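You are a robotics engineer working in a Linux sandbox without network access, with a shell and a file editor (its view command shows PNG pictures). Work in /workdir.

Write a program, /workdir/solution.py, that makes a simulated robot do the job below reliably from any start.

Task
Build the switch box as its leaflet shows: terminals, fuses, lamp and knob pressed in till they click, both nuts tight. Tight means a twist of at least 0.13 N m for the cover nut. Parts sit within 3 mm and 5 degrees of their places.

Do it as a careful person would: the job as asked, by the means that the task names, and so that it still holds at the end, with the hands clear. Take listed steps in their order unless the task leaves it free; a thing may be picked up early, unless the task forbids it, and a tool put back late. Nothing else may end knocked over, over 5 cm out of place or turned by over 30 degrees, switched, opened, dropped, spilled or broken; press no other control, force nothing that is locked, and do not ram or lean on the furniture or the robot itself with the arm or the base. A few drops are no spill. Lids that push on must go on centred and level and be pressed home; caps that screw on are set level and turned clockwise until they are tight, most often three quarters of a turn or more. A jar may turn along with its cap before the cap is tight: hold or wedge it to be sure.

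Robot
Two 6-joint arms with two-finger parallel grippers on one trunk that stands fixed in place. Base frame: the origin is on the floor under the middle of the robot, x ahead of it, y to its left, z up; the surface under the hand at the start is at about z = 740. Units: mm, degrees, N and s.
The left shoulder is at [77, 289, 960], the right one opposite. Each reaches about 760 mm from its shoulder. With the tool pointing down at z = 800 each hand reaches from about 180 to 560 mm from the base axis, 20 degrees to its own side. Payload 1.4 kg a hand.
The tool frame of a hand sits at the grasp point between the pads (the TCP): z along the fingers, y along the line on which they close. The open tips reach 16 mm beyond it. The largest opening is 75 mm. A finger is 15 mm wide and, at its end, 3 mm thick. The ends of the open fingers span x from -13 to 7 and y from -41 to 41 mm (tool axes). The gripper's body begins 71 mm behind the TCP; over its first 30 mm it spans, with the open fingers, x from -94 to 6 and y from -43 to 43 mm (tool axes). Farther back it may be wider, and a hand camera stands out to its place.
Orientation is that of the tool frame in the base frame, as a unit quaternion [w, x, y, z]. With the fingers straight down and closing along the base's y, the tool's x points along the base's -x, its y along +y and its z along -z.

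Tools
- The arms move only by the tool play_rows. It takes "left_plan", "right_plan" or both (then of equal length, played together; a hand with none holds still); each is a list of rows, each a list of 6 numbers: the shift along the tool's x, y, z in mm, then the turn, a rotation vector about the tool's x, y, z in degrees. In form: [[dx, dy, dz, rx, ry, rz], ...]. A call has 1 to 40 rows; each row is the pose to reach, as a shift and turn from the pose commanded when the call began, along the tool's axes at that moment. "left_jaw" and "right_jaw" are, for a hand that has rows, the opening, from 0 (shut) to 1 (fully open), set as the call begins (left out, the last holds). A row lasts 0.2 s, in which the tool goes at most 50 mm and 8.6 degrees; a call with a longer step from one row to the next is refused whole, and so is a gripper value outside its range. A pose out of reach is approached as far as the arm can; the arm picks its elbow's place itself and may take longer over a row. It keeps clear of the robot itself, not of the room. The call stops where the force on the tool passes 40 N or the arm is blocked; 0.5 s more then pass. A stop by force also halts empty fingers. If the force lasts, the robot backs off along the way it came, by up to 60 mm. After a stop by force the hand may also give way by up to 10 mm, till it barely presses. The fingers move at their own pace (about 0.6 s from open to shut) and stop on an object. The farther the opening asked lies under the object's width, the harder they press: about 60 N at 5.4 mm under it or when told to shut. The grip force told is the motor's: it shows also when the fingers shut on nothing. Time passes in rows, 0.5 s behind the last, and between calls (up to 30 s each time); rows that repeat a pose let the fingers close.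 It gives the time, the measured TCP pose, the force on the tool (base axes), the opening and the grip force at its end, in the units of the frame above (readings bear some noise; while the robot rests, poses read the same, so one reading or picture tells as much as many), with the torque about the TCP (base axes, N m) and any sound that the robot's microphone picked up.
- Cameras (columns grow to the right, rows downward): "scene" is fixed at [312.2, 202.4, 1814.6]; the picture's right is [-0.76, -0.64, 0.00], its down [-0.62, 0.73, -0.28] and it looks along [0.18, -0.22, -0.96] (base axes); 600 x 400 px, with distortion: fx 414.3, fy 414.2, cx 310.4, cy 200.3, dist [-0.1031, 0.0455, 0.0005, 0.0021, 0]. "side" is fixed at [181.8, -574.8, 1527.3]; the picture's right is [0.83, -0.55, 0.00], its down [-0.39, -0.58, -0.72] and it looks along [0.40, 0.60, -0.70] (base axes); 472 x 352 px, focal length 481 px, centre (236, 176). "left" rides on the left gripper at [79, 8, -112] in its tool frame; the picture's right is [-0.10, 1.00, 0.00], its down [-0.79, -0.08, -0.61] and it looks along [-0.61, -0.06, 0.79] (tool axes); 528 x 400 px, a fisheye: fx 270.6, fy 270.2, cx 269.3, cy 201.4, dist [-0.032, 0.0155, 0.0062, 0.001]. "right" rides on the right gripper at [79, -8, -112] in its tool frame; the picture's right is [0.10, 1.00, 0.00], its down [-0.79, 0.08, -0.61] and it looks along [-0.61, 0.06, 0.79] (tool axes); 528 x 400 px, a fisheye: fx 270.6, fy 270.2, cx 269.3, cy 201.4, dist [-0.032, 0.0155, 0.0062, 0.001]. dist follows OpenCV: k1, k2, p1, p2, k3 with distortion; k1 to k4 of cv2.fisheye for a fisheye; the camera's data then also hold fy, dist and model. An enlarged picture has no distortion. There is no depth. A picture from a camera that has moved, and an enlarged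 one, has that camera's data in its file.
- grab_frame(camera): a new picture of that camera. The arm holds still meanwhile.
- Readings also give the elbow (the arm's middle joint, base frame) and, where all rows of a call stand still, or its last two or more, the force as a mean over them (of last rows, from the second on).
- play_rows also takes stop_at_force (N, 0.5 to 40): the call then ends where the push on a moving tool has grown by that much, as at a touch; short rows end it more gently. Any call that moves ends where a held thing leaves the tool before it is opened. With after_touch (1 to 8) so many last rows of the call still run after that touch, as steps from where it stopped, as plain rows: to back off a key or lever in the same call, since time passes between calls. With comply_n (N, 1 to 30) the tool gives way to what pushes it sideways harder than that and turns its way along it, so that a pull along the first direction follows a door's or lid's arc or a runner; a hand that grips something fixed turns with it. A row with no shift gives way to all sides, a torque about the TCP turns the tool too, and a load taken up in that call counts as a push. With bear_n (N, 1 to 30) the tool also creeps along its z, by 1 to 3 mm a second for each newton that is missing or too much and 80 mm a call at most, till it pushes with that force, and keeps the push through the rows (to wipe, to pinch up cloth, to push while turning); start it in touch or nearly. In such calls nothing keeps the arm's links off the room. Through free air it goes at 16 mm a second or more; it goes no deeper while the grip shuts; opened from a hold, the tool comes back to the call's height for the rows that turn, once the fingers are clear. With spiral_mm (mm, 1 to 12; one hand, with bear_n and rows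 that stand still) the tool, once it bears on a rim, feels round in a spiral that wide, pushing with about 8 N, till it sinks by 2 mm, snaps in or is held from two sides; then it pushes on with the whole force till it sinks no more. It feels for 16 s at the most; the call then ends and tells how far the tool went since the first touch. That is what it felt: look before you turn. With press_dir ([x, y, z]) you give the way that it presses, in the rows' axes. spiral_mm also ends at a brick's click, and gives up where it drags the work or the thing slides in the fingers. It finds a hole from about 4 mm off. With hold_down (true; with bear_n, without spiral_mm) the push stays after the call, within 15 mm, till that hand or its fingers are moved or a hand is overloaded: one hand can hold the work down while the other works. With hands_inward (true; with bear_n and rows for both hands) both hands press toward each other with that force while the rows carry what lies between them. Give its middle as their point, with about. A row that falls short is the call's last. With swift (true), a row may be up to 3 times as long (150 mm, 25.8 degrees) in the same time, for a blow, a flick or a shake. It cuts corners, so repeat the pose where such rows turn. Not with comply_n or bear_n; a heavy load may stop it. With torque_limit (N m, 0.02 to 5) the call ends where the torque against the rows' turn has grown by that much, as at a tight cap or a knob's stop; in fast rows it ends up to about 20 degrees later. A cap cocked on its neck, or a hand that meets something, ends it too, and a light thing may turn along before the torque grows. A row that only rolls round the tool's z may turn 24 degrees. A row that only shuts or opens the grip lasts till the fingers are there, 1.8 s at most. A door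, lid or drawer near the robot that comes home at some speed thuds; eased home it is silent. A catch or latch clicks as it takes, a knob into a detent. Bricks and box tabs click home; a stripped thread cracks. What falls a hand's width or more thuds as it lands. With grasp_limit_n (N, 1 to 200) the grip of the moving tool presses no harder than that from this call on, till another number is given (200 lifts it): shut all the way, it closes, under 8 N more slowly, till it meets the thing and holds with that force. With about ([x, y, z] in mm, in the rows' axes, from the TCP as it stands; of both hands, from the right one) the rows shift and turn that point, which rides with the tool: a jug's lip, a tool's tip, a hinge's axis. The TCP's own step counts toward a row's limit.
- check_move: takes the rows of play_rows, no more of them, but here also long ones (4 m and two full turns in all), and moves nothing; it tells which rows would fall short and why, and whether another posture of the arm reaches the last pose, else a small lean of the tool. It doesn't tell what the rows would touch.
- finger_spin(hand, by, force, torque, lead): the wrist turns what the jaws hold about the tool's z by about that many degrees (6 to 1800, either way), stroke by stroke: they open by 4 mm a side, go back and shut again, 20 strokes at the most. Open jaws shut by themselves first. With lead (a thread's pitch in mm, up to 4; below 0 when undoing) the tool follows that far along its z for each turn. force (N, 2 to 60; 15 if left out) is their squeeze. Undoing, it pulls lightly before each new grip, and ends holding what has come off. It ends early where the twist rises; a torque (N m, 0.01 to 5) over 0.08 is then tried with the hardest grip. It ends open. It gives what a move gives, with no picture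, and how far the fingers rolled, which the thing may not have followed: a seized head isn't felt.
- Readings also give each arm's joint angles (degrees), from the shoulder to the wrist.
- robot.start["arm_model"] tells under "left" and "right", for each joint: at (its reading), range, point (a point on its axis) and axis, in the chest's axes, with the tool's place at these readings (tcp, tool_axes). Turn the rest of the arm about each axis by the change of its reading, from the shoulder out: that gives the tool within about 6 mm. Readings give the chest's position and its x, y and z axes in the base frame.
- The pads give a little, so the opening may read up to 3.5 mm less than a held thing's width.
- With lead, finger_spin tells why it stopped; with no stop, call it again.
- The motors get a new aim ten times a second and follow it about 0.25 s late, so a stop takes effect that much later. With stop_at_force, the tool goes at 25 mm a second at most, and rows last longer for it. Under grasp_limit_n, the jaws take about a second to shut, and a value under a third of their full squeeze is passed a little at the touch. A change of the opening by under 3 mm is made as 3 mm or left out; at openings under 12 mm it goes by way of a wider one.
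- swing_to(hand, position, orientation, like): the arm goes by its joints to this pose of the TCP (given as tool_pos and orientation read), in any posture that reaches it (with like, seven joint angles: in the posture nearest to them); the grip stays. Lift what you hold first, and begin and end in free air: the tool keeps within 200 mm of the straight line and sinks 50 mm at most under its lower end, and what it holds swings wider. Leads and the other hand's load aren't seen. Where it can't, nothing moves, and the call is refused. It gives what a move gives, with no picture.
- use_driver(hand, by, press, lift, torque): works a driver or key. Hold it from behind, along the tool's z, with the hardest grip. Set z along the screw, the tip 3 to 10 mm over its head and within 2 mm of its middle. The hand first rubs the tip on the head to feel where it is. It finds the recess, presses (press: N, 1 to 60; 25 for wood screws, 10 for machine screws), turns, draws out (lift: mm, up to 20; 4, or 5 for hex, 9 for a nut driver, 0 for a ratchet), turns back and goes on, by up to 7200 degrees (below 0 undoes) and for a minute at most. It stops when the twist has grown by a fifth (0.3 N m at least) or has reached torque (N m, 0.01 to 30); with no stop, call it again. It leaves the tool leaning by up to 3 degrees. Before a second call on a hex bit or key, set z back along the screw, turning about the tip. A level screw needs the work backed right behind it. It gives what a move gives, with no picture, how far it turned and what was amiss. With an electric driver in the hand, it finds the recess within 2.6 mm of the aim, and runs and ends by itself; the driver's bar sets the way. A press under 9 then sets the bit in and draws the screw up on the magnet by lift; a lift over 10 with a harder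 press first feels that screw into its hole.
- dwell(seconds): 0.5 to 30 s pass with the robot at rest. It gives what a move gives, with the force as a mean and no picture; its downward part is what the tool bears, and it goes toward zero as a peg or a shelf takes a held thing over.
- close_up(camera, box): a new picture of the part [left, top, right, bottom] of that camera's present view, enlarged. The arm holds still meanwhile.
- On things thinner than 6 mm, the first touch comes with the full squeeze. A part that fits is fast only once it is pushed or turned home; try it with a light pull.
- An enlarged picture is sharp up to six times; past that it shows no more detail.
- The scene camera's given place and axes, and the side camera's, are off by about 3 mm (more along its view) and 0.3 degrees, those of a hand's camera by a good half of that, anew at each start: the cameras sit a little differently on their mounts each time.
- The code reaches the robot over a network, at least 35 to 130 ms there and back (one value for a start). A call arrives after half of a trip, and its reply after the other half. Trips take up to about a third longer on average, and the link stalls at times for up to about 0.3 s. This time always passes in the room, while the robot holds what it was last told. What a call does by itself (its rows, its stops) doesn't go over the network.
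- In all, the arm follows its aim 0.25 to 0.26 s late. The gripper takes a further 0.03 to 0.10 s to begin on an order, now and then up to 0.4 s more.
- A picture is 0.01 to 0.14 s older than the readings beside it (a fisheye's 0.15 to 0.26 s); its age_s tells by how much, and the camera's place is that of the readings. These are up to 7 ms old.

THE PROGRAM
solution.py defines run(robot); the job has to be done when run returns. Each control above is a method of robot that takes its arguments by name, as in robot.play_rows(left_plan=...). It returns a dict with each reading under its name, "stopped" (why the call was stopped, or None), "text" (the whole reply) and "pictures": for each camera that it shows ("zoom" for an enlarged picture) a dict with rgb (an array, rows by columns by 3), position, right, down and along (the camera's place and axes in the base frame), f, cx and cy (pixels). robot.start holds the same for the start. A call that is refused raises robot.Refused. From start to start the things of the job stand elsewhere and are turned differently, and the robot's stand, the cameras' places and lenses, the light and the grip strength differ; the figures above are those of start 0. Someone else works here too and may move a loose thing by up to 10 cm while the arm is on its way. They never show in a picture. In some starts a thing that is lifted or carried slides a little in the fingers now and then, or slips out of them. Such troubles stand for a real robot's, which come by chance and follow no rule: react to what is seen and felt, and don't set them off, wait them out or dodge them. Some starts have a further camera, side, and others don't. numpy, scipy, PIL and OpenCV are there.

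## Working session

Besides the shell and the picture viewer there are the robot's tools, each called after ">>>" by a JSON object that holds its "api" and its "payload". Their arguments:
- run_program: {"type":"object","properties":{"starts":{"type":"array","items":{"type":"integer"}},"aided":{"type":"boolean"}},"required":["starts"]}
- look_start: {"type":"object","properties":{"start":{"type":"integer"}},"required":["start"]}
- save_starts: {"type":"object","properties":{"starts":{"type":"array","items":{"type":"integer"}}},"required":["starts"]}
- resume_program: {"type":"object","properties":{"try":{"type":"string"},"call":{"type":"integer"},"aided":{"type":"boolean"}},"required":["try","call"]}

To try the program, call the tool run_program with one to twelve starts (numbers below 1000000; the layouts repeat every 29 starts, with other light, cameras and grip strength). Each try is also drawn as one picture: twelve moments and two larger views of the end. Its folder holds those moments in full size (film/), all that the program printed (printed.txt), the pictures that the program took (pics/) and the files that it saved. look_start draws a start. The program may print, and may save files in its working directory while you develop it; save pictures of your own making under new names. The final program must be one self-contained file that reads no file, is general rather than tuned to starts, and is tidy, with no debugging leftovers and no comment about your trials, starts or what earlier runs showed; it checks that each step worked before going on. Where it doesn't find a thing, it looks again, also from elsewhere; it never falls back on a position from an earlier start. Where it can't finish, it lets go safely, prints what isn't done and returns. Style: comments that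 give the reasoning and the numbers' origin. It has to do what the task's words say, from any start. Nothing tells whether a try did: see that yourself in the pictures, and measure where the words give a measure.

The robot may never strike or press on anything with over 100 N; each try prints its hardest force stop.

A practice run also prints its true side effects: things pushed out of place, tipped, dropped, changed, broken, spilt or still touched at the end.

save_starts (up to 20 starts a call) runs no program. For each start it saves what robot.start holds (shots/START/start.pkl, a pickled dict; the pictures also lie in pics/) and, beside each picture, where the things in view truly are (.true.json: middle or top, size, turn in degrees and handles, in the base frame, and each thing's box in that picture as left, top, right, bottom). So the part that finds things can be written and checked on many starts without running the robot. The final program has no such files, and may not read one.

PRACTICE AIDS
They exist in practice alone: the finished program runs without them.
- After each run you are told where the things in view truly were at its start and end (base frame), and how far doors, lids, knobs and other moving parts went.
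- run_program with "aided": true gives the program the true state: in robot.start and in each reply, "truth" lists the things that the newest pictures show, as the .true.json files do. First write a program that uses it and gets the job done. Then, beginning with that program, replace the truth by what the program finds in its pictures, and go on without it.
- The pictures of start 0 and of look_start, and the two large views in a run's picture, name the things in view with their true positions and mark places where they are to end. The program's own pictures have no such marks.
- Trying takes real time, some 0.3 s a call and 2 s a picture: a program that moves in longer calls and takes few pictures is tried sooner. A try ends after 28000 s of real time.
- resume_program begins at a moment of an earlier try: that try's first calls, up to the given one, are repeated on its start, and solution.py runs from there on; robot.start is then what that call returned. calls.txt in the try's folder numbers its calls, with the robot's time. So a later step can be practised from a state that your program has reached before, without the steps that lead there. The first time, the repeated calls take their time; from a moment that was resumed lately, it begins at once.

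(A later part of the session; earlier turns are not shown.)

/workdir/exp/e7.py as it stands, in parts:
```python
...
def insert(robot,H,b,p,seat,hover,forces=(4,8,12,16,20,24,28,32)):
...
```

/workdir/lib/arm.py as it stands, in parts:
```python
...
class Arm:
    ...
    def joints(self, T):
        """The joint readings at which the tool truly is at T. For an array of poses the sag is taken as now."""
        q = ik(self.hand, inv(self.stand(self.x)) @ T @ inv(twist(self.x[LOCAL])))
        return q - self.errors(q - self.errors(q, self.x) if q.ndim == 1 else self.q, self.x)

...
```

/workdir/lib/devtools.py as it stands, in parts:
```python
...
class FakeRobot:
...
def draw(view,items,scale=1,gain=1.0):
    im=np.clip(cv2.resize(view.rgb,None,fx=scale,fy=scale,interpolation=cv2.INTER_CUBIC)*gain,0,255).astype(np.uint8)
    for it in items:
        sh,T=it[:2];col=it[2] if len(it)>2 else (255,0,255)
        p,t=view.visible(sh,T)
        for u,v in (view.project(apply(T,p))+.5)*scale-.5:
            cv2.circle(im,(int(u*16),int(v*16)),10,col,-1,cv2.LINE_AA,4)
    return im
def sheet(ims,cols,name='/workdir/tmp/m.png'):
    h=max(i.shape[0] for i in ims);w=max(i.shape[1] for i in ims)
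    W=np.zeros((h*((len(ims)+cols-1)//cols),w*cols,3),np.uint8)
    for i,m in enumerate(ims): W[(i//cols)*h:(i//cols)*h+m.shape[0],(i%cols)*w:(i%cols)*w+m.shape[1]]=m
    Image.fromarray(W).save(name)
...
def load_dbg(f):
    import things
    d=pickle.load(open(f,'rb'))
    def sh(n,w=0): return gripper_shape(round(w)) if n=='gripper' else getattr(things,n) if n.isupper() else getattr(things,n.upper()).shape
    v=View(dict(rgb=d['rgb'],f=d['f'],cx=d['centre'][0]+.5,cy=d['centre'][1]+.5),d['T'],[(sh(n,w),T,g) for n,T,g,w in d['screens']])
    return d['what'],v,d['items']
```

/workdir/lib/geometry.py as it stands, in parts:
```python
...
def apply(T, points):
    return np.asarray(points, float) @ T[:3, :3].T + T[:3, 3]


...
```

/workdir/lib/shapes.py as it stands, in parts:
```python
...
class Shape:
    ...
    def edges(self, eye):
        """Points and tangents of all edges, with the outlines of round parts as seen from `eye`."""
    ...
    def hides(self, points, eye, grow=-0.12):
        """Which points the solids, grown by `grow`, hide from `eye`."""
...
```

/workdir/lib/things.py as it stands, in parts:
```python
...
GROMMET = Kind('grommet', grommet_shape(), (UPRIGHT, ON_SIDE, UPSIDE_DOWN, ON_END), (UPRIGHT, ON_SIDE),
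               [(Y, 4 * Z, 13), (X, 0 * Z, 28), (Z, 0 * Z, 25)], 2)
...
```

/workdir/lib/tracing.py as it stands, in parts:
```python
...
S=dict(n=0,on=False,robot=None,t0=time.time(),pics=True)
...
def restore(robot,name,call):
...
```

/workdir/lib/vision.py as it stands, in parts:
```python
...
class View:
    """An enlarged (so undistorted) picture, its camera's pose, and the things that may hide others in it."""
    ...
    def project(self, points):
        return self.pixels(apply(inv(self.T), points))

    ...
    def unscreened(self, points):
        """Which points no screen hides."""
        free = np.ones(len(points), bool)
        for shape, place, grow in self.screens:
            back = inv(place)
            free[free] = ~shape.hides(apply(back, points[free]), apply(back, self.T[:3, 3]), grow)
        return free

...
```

View /workdir/tmp/m.png

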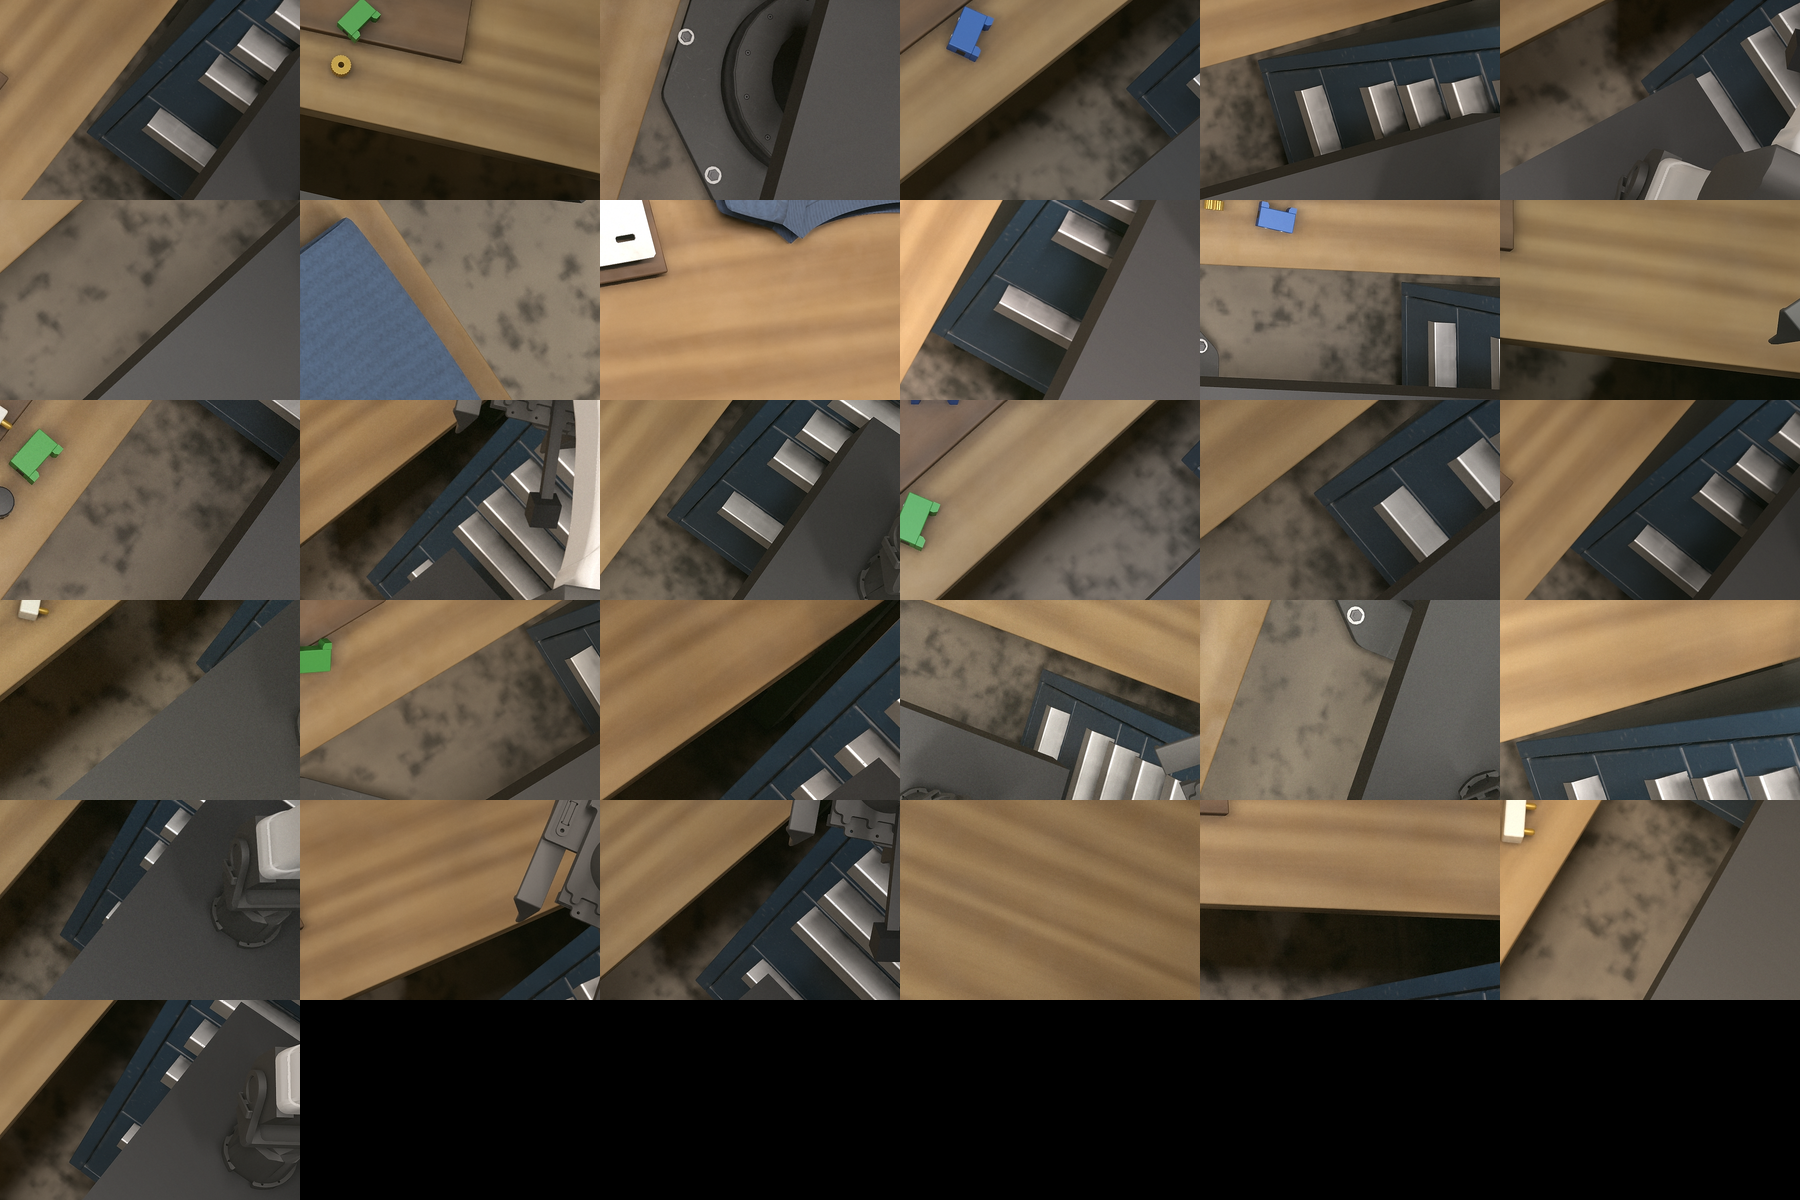

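```bash
cd /workdir; python3 - <<'E'
import sys;sys.path.insert(0,'lib')
from devtools import *
sift=cv2.SIFT_create(contrastThreshold=0.01)
def load(i,c): return np.array(Image.open(f'shots/{i}/pics/000_{c}.png').convert('RGB'))
ref=cv2.resize(load(7,'scene'),None,fx=4,fy=4,interpolation=cv2.INTER_CUBIC)[0:480,1080:1800]
k0,d0=sift.detectAndCompute(ref,None);out=[]
for i in range(40):
    best=None
    for c in('scene',):
        im=cv2.resize(load(i,c),None,fx=4,fy=4,interpolation=cv2.INTER_CUBIC);k,d=sift.detectAndCompute(im,None)
        m=[a for a,b in cv2.BFMatcher().knnMatch(d0,d,k=2) if a.distance<.85*b.distance]
        H,inl=cv2.findHomography(np.float32([k[a.trainIdx].pt for a in m]),np.float32([k0[a.queryIdx].pt for a in m]),cv2.RANSAC,5)
        best=cv2.warpPerspective(im,H,(720,480))
    w=best[50:220,220:600].astype(float);w=w/np.percentile(w.reshape(-1,3),90,axis=0)*235
    g=w.mean(2,keepdims=True);out.append(cv2.resize(np.clip(g+(w-g)*2,0,255).astype(np.uint8),(285,128)))
sheet(out,5)
E
```

```text
(no output)
```

View /workdir/tmp/m.png

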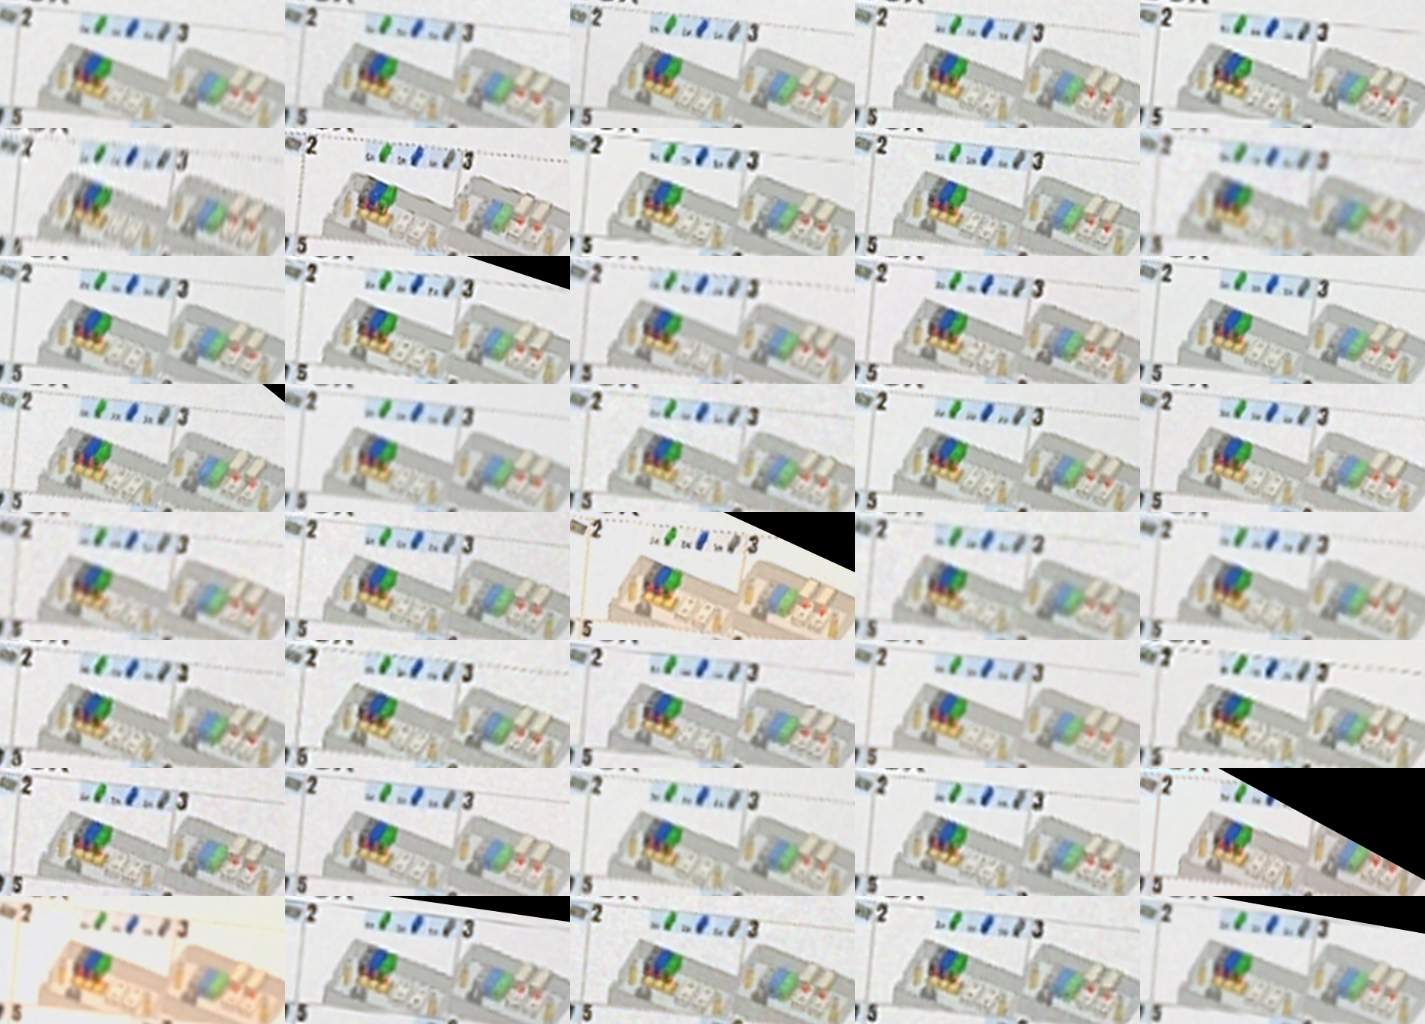

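```bash
cd /workdir; cat > tmp/raw.py <<'E'
import sys;sys.path.insert(0,'/workdir/lib')
from devtools import *
# raw.py RUN size overlay ids...: crops round the fitted item
run=glob.glob(f'/workdir/runs/{sys.argv[1]}*')[0];S=int(sys.argv[2]);ov=int(sys.argv[3]);ims=[]
import things
for n in sys.argv[4:]:
    w,v,items=load_dbg(f'{run}/dbg/{int(n):03d}.pkl');nm,T=items[0];sh=getattr(things,nm) if nm.isupper() else getattr(things,nm.upper()).shape
    uv=v.project(apply(T,sh.corners));c=(uv.min(0)+uv.max(0))/2;h=np.ptp(uv,axis=0).max()/2*1.2;k=S/2/h
    v2=View(dict(rgb=cv2.warpAffine(v.rgb,np.array([[k,0,S/2-k*c[0]],[0,k,S/2-k*c[1]]]),(S,S),flags=cv2.INTER_CUBIC),f=v.f*k,cx=(v.centre[0]-c[0])*k+S/2+.5,cy=(v.centre[1]-c[1])*k+S/2+.5),v.T,v.screens)
    v2.rgb=(255*(v2.rgb/255.)**.6).astype(np.uint8)
    ims.append(draw(v2,[(sh,T)] if ov else []))
sheet(ims,min(len(ims),1400//S))
E
python3 tmp/raw.py 016 420 1 45 46 54 55 56 61 13 14 27
```

```text
(no output)
```

View /workdir/tmp/m.png

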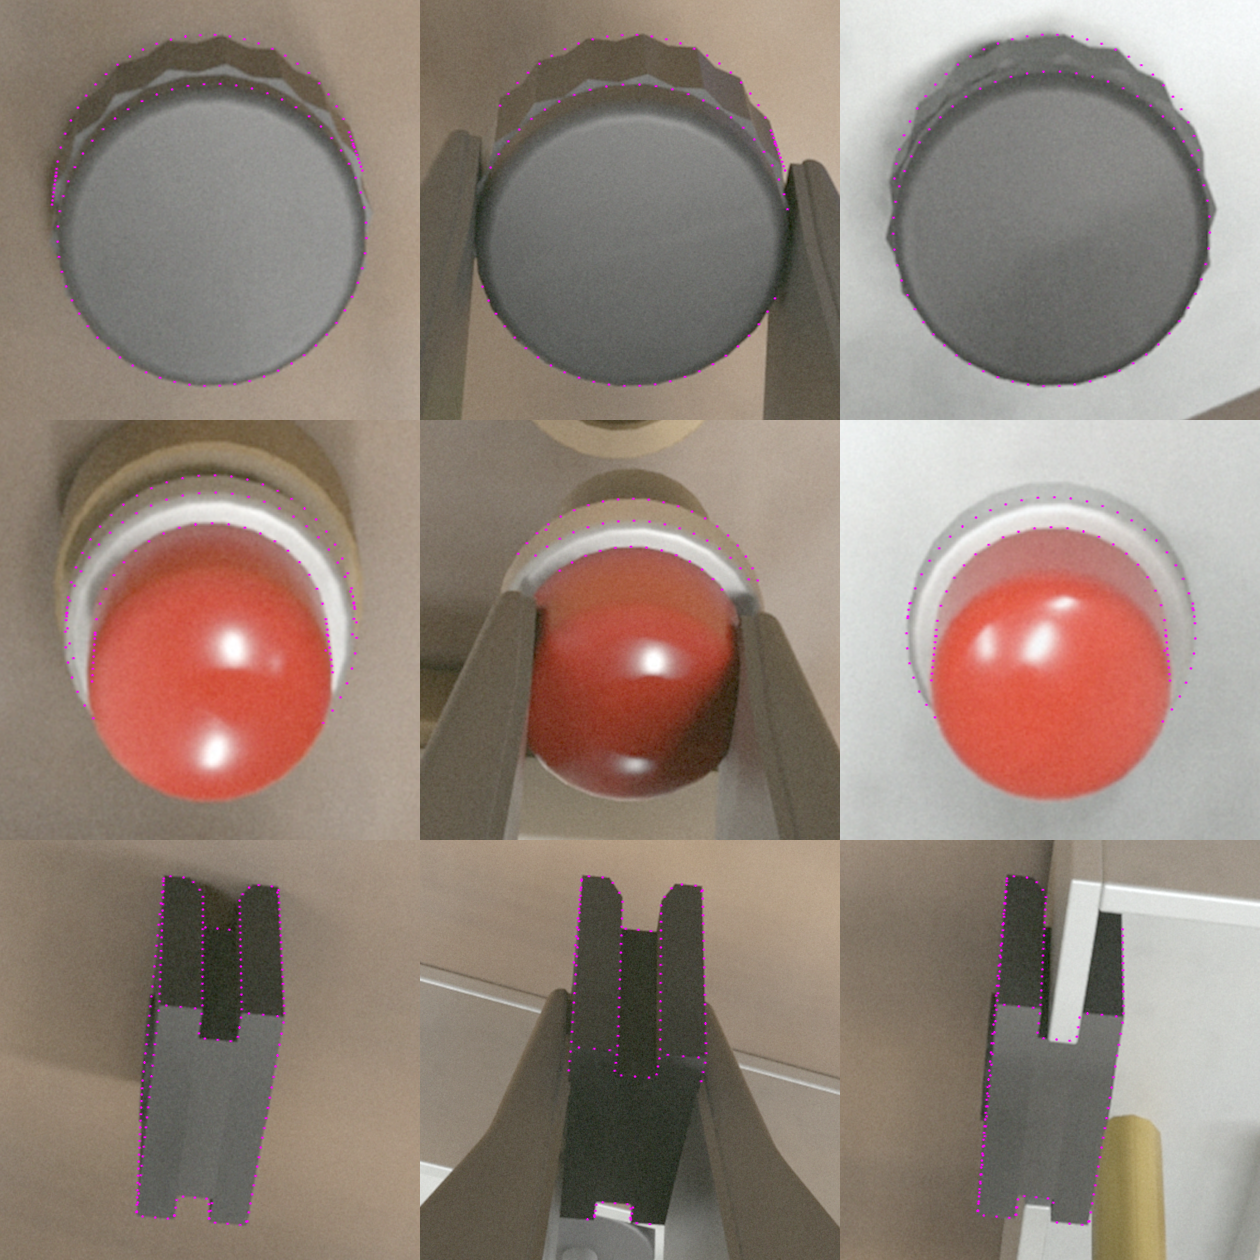

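```bash
cd /workdir; python3 - <<'E'
import sys;sys.path.insert(0,'lib')
from devtools import *
w,v,items=load_dbg('runs/016_start5/dbg/014.pkl');T=items[0][1];sh=GROMMET.shape
g,P,gr=v.screens[0];print(len(v.screens),gr,inv(P)@T,apply(inv(P),v.T[:3,3]),v.size,v.f)
eye=apply(inv(T),v.T[:3,3]);p,t=sh.edges(eye);top=p[(p[:,2]>12.4)&(np.abs(p[:,0])>13.9)]
print(top,v.unscreened(apply(T,top)),sh.hides(top,eye),v.project(apply(T,top)).T)
E
ls runs/006_start4 runs/006_start4/pics | head -70 | tr '\n' ' '
```

```text
1 1.5 [[-0.96  0.   -0.26  1.84]
 [ 0.    1.   -0.   -0.09]
 [ 0.26 -0.   -0.96 10.38]
 [ 0.    0.    0.    1.  ]] [  77.31   -9.04 -111.21] [528 528] 1566.2
[[-14.     2.79  12.5 ]
 [-14.     4.28  12.5 ]
 [-14.     5.76  12.5 ]
 [ 14.     2.79  12.5 ]
 [ 14.     4.28  12.5 ]
 [ 14.     5.76  12.5 ]
 [-14.    -2.79  12.5 ]
 [-14.    -4.28  12.5 ]
 [-14.    -5.76  12.5 ]
 [ 14.    -2.79  12.5 ]
 [ 14.    -4.28  12.5 ]
 [ 14.    -5.76  12.5 ]] [ True  True  True  True  True False  True  True  True  True False False] [False False False False False False False False False False False False] [[311.71 330.27 348.81 274.19 289.96 305.7  241.6  222.91 204.2  214.68 198.83 182.96]
 [268.09 269.63 271.17 471.1  472.29 473.48 262.27 260.72 259.17 466.62 465.42 464.23]]
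runs/006_start4: box0_0.png box0_1.png box0_f.png box1_0.png box1_1.png box1_f.png box2_0.png box2_1.png box2_f.png box3_0.png box3_1.png box3_f.png box4_0.png box4_1.png box4_f.png box5_0.png box5_1.png box5_f.png calls.txt film film.png fuse0_f.png fuse0_z.png fuse1_f.png fuse1_z.png fuse2_f.png fuse2_z.png fuse3_f.png fuse3_z.png fuse4_f.png fuse4_z.png grey0_f.png grey0_z.png grey1_f.png grey1_z.png grey2_f.png grey2_z.png grey3_f.png grey3_z.png grom0_f.png grom0_z.png grom1_f.png grom1_z.png grom2_f.png grom2_z.png knob0_f.png knob0_z.png knob1_f.png knob1_z.png knob2_f.png knob2_z.png knob3_f.png knob3_z.png knob4_f.png knob4_z.png lamp0_f.png lamp0_z.png lamp1_f.png lamp1_z.png lamp2_f.png lamp2_z.png lamp3_f.png lamp3_z.png log.pkl nest0_f.png nest0_z.png nest1_f.png nest1_z.png nest2_f.png 
```

```bash
cd /workdir; grep -E "landed|press|SEATED|pushed|nut at" runs/016_start5/trace.txt | cut -c1-150;  grep -E "landed|press|SEATED" runs/014_start5/trace.txt | cut -c1-110 | grep -v "press [16][ 4]"| head -24; cat tmp/g1.py | head -30
```

```text
[47 92s] landed [  0.12  -0.14 -21.82  -0.06   0.34   0.18] [-3.  -1.9  3.4] 
[48 96s] press 3 21.67 [  0.4   -0.04 -21.28  -0.02   0.26   0.18] [-4.9 -1.6  5.8] [] 
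[55 114s] landed [ -0.37  -0.04 -21.94  -0.11   0.32  -0.28] [-2.4 -1.3  3.2] 
[56 117s] press 3 21.44 [  0.66   0.34 -21.05  -0.07   0.2   -0.22] [-5.8 -3.   6.1] [] 
[66 138s] landed [ -0.28  -0.31 -21.77  -0.06   0.52  -2.02] [-2.  -0.7  2.7] 
[67 141s] press 3 21.26 [ -0.74  -0.58 -20.87  -0.16   0.45  -0.96] [-4.  -1.7  5.3] [] 
[73 155s] landed [ -0.23  -0.08 -21.75  -0.11   0.26  -0.03] [-1.8 -1.5  3.7] 
[74 159s] press 3 21.27 [  0.07   0.25 -20.88  -0.07   0.16  -0.  ] [-3.6 -2.3  6.1] [] 
[82 177s] landed [  0.22   0.02 -19.09   0.07  -0.33  -0.44] [-2.5 -1.   1. ] 
[83 182s] press 3 12.87 [  2.35   0.49 -12.48   0.24  -0.71  -0.43] [ 1.2 -0.1  1.6] [] 
[84 187s] press 6 -0.68 [ 3.7   1.08  1.46  0.32 -0.97 -0.31] [-0.2 -0.5  7.6] [] 
[89 197s] SEATED True cable grommet [-31.29 -90.42  30.01   0.32   0.24   0.73] 
[106 237s] landed [ -0.49   0.09 -21.89   0.24   0.35  -0.21] [-5.5  2.8  2.6] 
[107 241s] press 3 21.47 [ -0.01  -0.13 -21.08   0.17   0.23  -0.2 ] [-2.6  0.8  5.3] [] 
[114 256s] landed [  0.29  -0.43 -20.52   0.24  -0.04  -1.03] [-1.2  1.3  1.2] 
[115 260s] press 3 12.59 [  1.67  -0.89 -12.2   -0.04  -0.51  -0.96] [-0.6  0.1  0.9] [] 
[116 265s] press 6 -0.45 [ 2.33 -0.97  1.23 -0.4  -1.03 -0.63] [ 2.  -1.4  9.1] [] 
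[121 274s] SEATED True cable grommet [-30.47  89.94  29.8    0.22   0.27   0.47] 
[141 320s] landed [ -0.4   -0.01 -17.97  -0.3    0.    -0.01] [-1.1  0.9 -1.7] 
[142 324s] press 3 8.06 [ 1.76 -1.38 -7.67 -0.57 -0.52  0.06] [ 1.9 -0.7 -0.5] [] 
[143 328s] press 4 -0.63 [ 1.21 -0.61  1.15 -0.24 -0.35 -0.07] [ 0.7 -0.7  3.8] [] 
[148 341s] SEATED True cover panel [-0.49  0.77 44.6   0.1   0.03 -0.02] 
[166 394s] landed [  0.13  -0.21 -10.84  -0.17  -0.59  -0.49] [-0.6 -0.8  2.5] 
[167 399s] press 3 2.61 [ 0.52  0.09 -2.22  0.13 -0.81 -0.32] [ 0.4 -1.1  2.9] [] 
[168 403s] press 8 0.31 [ 1.7  -0.14  0.73  0.23 -0.74 -0.28] [-0.4 -1.1 10. ] [] 
[169 409s] press 16 -2.51 [ 3.11  1.29  4.59  0.5  -1.02 -0.35] [ 1.7  2.1 19.5] ['heard: snap'] 
[174 420s] SEATED True fluted knob [ -35.26   39.58   54.11   -0.19    0.41 -120.  ] 
[191 465s] landed [  0.55   0.62 -13.56  -0.32  -0.17   0.18] [-1.9 -0.1  0.7] 
[192 471s] press 3 5.97 [ 1.01  2.76 -5.58  0.32 -0.6   0.21] [-0.4  0.6  1.4] [] 
[193 476s] press 8 1.29 [ 0.93  3.13 -0.25  0.5  -0.77  0.28] [ 2.9  0.7 12.2] [] 
[194 480s] press 16 -0.66 [ 1.52  3.34  2.74  0.55 -0.85  0.21] [ 2.7  1.  19.5] ['heard: snap'] 
[199 490s] SEATED True pilot lamp [-36.5  -39.69  45.82   0.19  -0.23  15.  ] 
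[226 564s] landed [ -2.25   1.33 -14.24   0.43   1.52   0.04] [ 4.6 -3.4  6.5] 
[227 568s] pushed [-21.41  13.08  -1.69   2.36   4.71   0.16] [-9.7  5.8  5.5] [] 
[229 571s] nut at [ 20.84  63.43  54.34  -6.17   1.98 149.6 ] 
[48 100s] landed [ -0.83  -0.24 -26.58  -0.1    0.82   0.48] [0.7 0.5 2.3] 
[59 129s] landed [  0.41   0.06 -25.07   0.39  -0.41   0.2 ] [-2.2  0.   0.9] 
[70 162s] landed [  0.55   0.01 -23.98   0.29   0.    -0.49] [-2.8 -1.4  0.5] 
[81 200s] landed [ -0.97  -0.41 -26.35  -0.    -0.25  -0.41] [-0.9 -0.5  1.5] 
[92 230s] landed [ -0.13   0.11 -25.2   -0.42   1.08   0.54] [-3.2 -1.2  0.4] 
[102 257s] landed [  0.54   0.26 -23.34   0.83  -1.17   0.1 ] [-2.5 -1.3  1.5] 
[112 284s] SEATED False cable grommet [-30.73 -90.49  29.31   0.2    0.25   0.45] 
[131 326s] landed [  0.31  -0.17 -21.39  -0.36  -0.19   0.38] [-3.   2.7 -0.8] 
[139 346s] SEATED True cable grommet [-30.84  90.65  29.56   0.01   0.2   -0.19] 
[162 419s] landed [  3.18  -0.11 -13.03  -0.43   0.13   0.17] [-0.8 -0.6  1.7] 
[164 429s] press 4 11.60 [  3.52   0.61 -11.08  -0.36  -0.02   0.28] [-1.4 -0.6 10.2] [] 
[165 434s] press 10 9.91 [ 4.23  1.02 -8.61 -0.29 -0.32  0.4 ] [-3.   0.7 15.6] [] 
[178 467s] landed [  3.66  -1.44 -14.61  -0.53  -0.43   0.27] [-2.1  1.4  2.2] 
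[180 479s] press 4 -1.68 [ 2.58 -1.35  2.2  -0.4  -0.41 -0.16] [-2.5  1.5  4.7] [] 
[181 485s] press 10 -3.53 [ 3.47 -1.71  4.83 -0.56 -0.67 -0.1 ] [-4.6  3.1 10.5] [] 
from bundle import *
def grom(p):
    s = Shape(1.0)
    s.prism([(-p.c,12.5),(p.c,12.5),(p.c,p.cz),(-p.c,p.cz)],1,-p.g,p.g,'')
    for m in (1, -1):
        o=[(m*p.W,12.5),(m*p.g,12.5),(m*p.g,p.fz),(m*p.fy,-12.5),(m*p.W,-12.5)]
        s.prism(o,0,-p.L,p.L,'lh')
        for y,z in (o[0],o[3],o[4]): s.line((-p.L,y,z),(p.L,y,z))
        s.line((m*p.L,p.g,12.5),(m*p.c,p.g,12.5),(m*p.c,-p.g,12.5),(m*p.L,-p.g,12.5))
        s.line((m*p.c,p.g,p.cz),(m*p.c,-p.g,p.cz))
    return s.done()
par=dict(c=10.55,cz=-9.1,g=2.05,W=6.5,fz=-9.5,fy=3.5,L=14)
D='/workdir/runs/012_start5/pics/'
v1,v2,v3=[loadview(D+f+'_zoom.png') for f in('125','140','137')]
k=2376/2352/1.5
o=[(-14,6.5,-12.5),(-14,-6.5,-12.5),(-14,-6.5,12.5),(-14,6.5,12.5),(14,-6.5,12.5),(14,6.5,12.5)]
o=[(x,-y,z) for x,y,z in o]
T1=pnp(v1,o,(np.array([(331,933),(486,947),(490,1122),(320,1108),(444,1409),(293,1398)])-[0,784])*k)
T2=pnp(v2,o[:4]+[(14,-2,12.5),(14,2,12.5)],(np.array([(1091,874),(1304,892),(1308,1216),(1072,1191),(1112,1484),(1180,1490)])-[784,784])*k)
sh=grom(NS(**par))
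for v in (v2,v3):
    v.screens=[(gripper_shape(12),v.T@inv(Arm(FakeRobot(5),'right').mount@twist([-.2,0,1.9,0,0,0])),1.5)]
T3=v3.T@inv(v2.T)@T2
G=[[[v1],T1],[[v2],T2],[[v3],T3]]
par=bundle(grom,par,G,['c','cz','g','fz','fy'])
par=bundle(grom,par,G,['c','cz','g','fz','fy','W','L'])
for (v,),T in G: print(untwist(inv(v.T)@T),angle(T[:3,2],Z))
sheet([draw(v,[(grom(NS(**par)),T)],1.3,1.8) for (v,),T in G],3)
```

```bash
cd /workdir; python3 - <<'E'
import sys;sys.path.insert(0,'lib')
from devtools import *
from hands import *
import tracing
class R(FakeRobot): Refused=Exception
for c in(210,227):
    b,H,h,m,seat,end,deg=tracing.restore(R(5),'016_start5',c);tracing.S['on']=False;a=h.arm
    print(c,a.hand,a.q,a.aim-a.q,'\n',a.x.reshape(6,6),'\n',a.joints(end@inv(h.grip)))
E
sed -n '/CKPT 210/,$p' runs/016_start5/trace.txt | cut -c1-140 | grep -v lead; tail -8 runs/016_start5/calls.txt | cut -c1-200
```

```text
210 left [  1.41  19.42 116.43  35.31 -19.79 -70.3 ] [ 0.2  -1.55 -0.84  0.42  0.02 -0.  ] 
 [[-0.14  0.32  0.1   2.61  0.89 -0.95]
 [ 0.    0.03 -0.06  0.38 -0.45  0.  ]
 [-0.21 -0.09 -0.06 -0.1  -0.19 -0.1 ]
 [10.07 -1.63 -0.03  0.57 -0.4  -0.  ]
 [-0.01 -0.01 -0.    0.    0.    0.  ]
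 [-0.84 -1.54  2.47  0.11 -0.04  0.03]] 
 [-31.18  69.45  30.37  78.19  18.89  92.46]
227 left [-31.53  74.37  20.68  77.69  18.89  92.6 ] [ 0.04  4.35 -5.4   9.4  -0.55 -0.  ] 
 [[ 0.06  1.49 -0.95  2.9   0.94 -1.15]
 [ 0.   -0.02 -0.02  0.05 -0.7   0.  ]
 [-0.21 -0.09 -0.06 -0.11 -0.2  -0.11]
 [ 6.71 -1.83  1.29  0.53 -0.37 -0.  ]
 [ 0.02  1.03 -0.2   0.04 -0.01  0.01]
 [-0.56 -1.43  2.6   0.15 -0.12 -0.01]] 
 [-31.38  73.12  23.4   81.45  18.45  92.55]
[210 513s] CKPT 210 held nut t= 326.50 
[213 529s] learn left 1 221 0.77 7.25 [ 1.78 -1.99 -0.34 -0.03 -0.03 -0.14]  #64
[213 529s] learn left 1 22 0.26 0.01 [ 0.01 -0.05 -0.01 -0.    0.   -0.  ]  #65
[215 536s] learn left 1 184 0.64 11.19 [ 2.53 -0.82  0.22  0.01  0.05  0.07]  #66
[215 536s] learn left 1 22 0.41 0.18 [-0.08 -0.1  -0.06 -0.01 -0.    0.01]  #67
[217 540s] learn left 1 182 0.67 16.26 [ 2.41 -1.08  0.1   0.02  0.05  0.05]  #68
[217 540s] learn left 1 22 0.38 0.00 [ 0.02 -0.01 -0.   -0.    0.   -0.  ]  #69
[219 546s] grip cover nut 20.50 94 0.64 0.02 [-0.2   0.04  0.04  0.07  0.   -0.03]  #70
[219 546s]   settle 0 [-38.95  25.79   4.82   2.02   3.61   0.13] 
[220 548s]   settle 1 [-39.82  26.46   0.7    2.52   4.39   0.13] 
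[221 550s]   settle 2 [-41.87  24.94  -7.82   3.05   5.86   0.1 ] 
[222 551s]   settle 3 [-41.71  24.35  -2.72   2.57   5.11   0.06] 
[223 553s]   settle 4 [-31.26  17.39   8.4    0.74   2.14   0.03] 
[224 556s]   settle 5 [-5.68  3.28  0.54  0.2   1.04  0.04] 
[225 560s]   settle 6 [-2.3   1.66 -0.39  0.12  0.91  0.06] 
[226 564s] landed [ -2.25   1.33 -14.24   0.43   1.52   0.04] [ 4.6 -3.4  6.5] 
[227 568s] pushed [-21.41  13.08  -1.69   2.36   4.71   0.16] [-9.7  5.8  5.5] [] 
[227 568s] CKPT 227 nut on stud t= 352.90 
[228 570s] learn left 1 178 0.53 6.15 [ 0.07 -0.14  0.65 -0.09  0.16  0.46]  #71
[228 570s] learn left 1 22 0.36 0.14 [-0.12  0.09  0.01  0.   -0.    0.01]  #72
[229 571s] grip cover nut 20.50 92 0.65 0.39 [-0.42 -0.   -0.65 -0.49  0.67  0.18]  #73
[229 571s] nut at [ 20.84  63.43  54.34  -6.17   1.98 149.6 ] 
222 346.3 s play_rows
223 347.5 s play_rows
224 348.7 s play_rows
225 349.9 s play_rows
226 351.5 s play_rows
227 352.9 s play_rows
228 353.0 s close_up
229 353.2 s close_up
```

```bash
cd /workdir; python3 - <<'E'
import sys;sys.path.insert(0,'lib')
from devtools import *
ims=[]
for f in 'lamp0 lamp1 lamp2 lamp3 knob0 knob2 knob3 knob4 nut0 nut1 nut2 nut3'.split():
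    try: im=Image.open(f'runs/006_start4/{f}_z.png').convert('RGB')
    except Exception as e: continue
    w,h=im.size;im=np.array(im.resize((330,330)));ims.append((255*(im/255.)**.7).astype(np.uint8))
sheet(ims,4)
log,pics=pickle.load(open('runs/006_start4/log.pkl','rb'));print(type(pics),list(pics)[:3] if isinstance(pics,dict) else pics[0].keys())
E
```

```text
<class 'list'> dict_keys(['position', 'right', 'down', 'along', 'f', 'cx', 'cy', 'fy', 'dist', 'model', 'age_s', 'rgb', 'cam', 'name', 'r', 'cmd', 'truth'])
```

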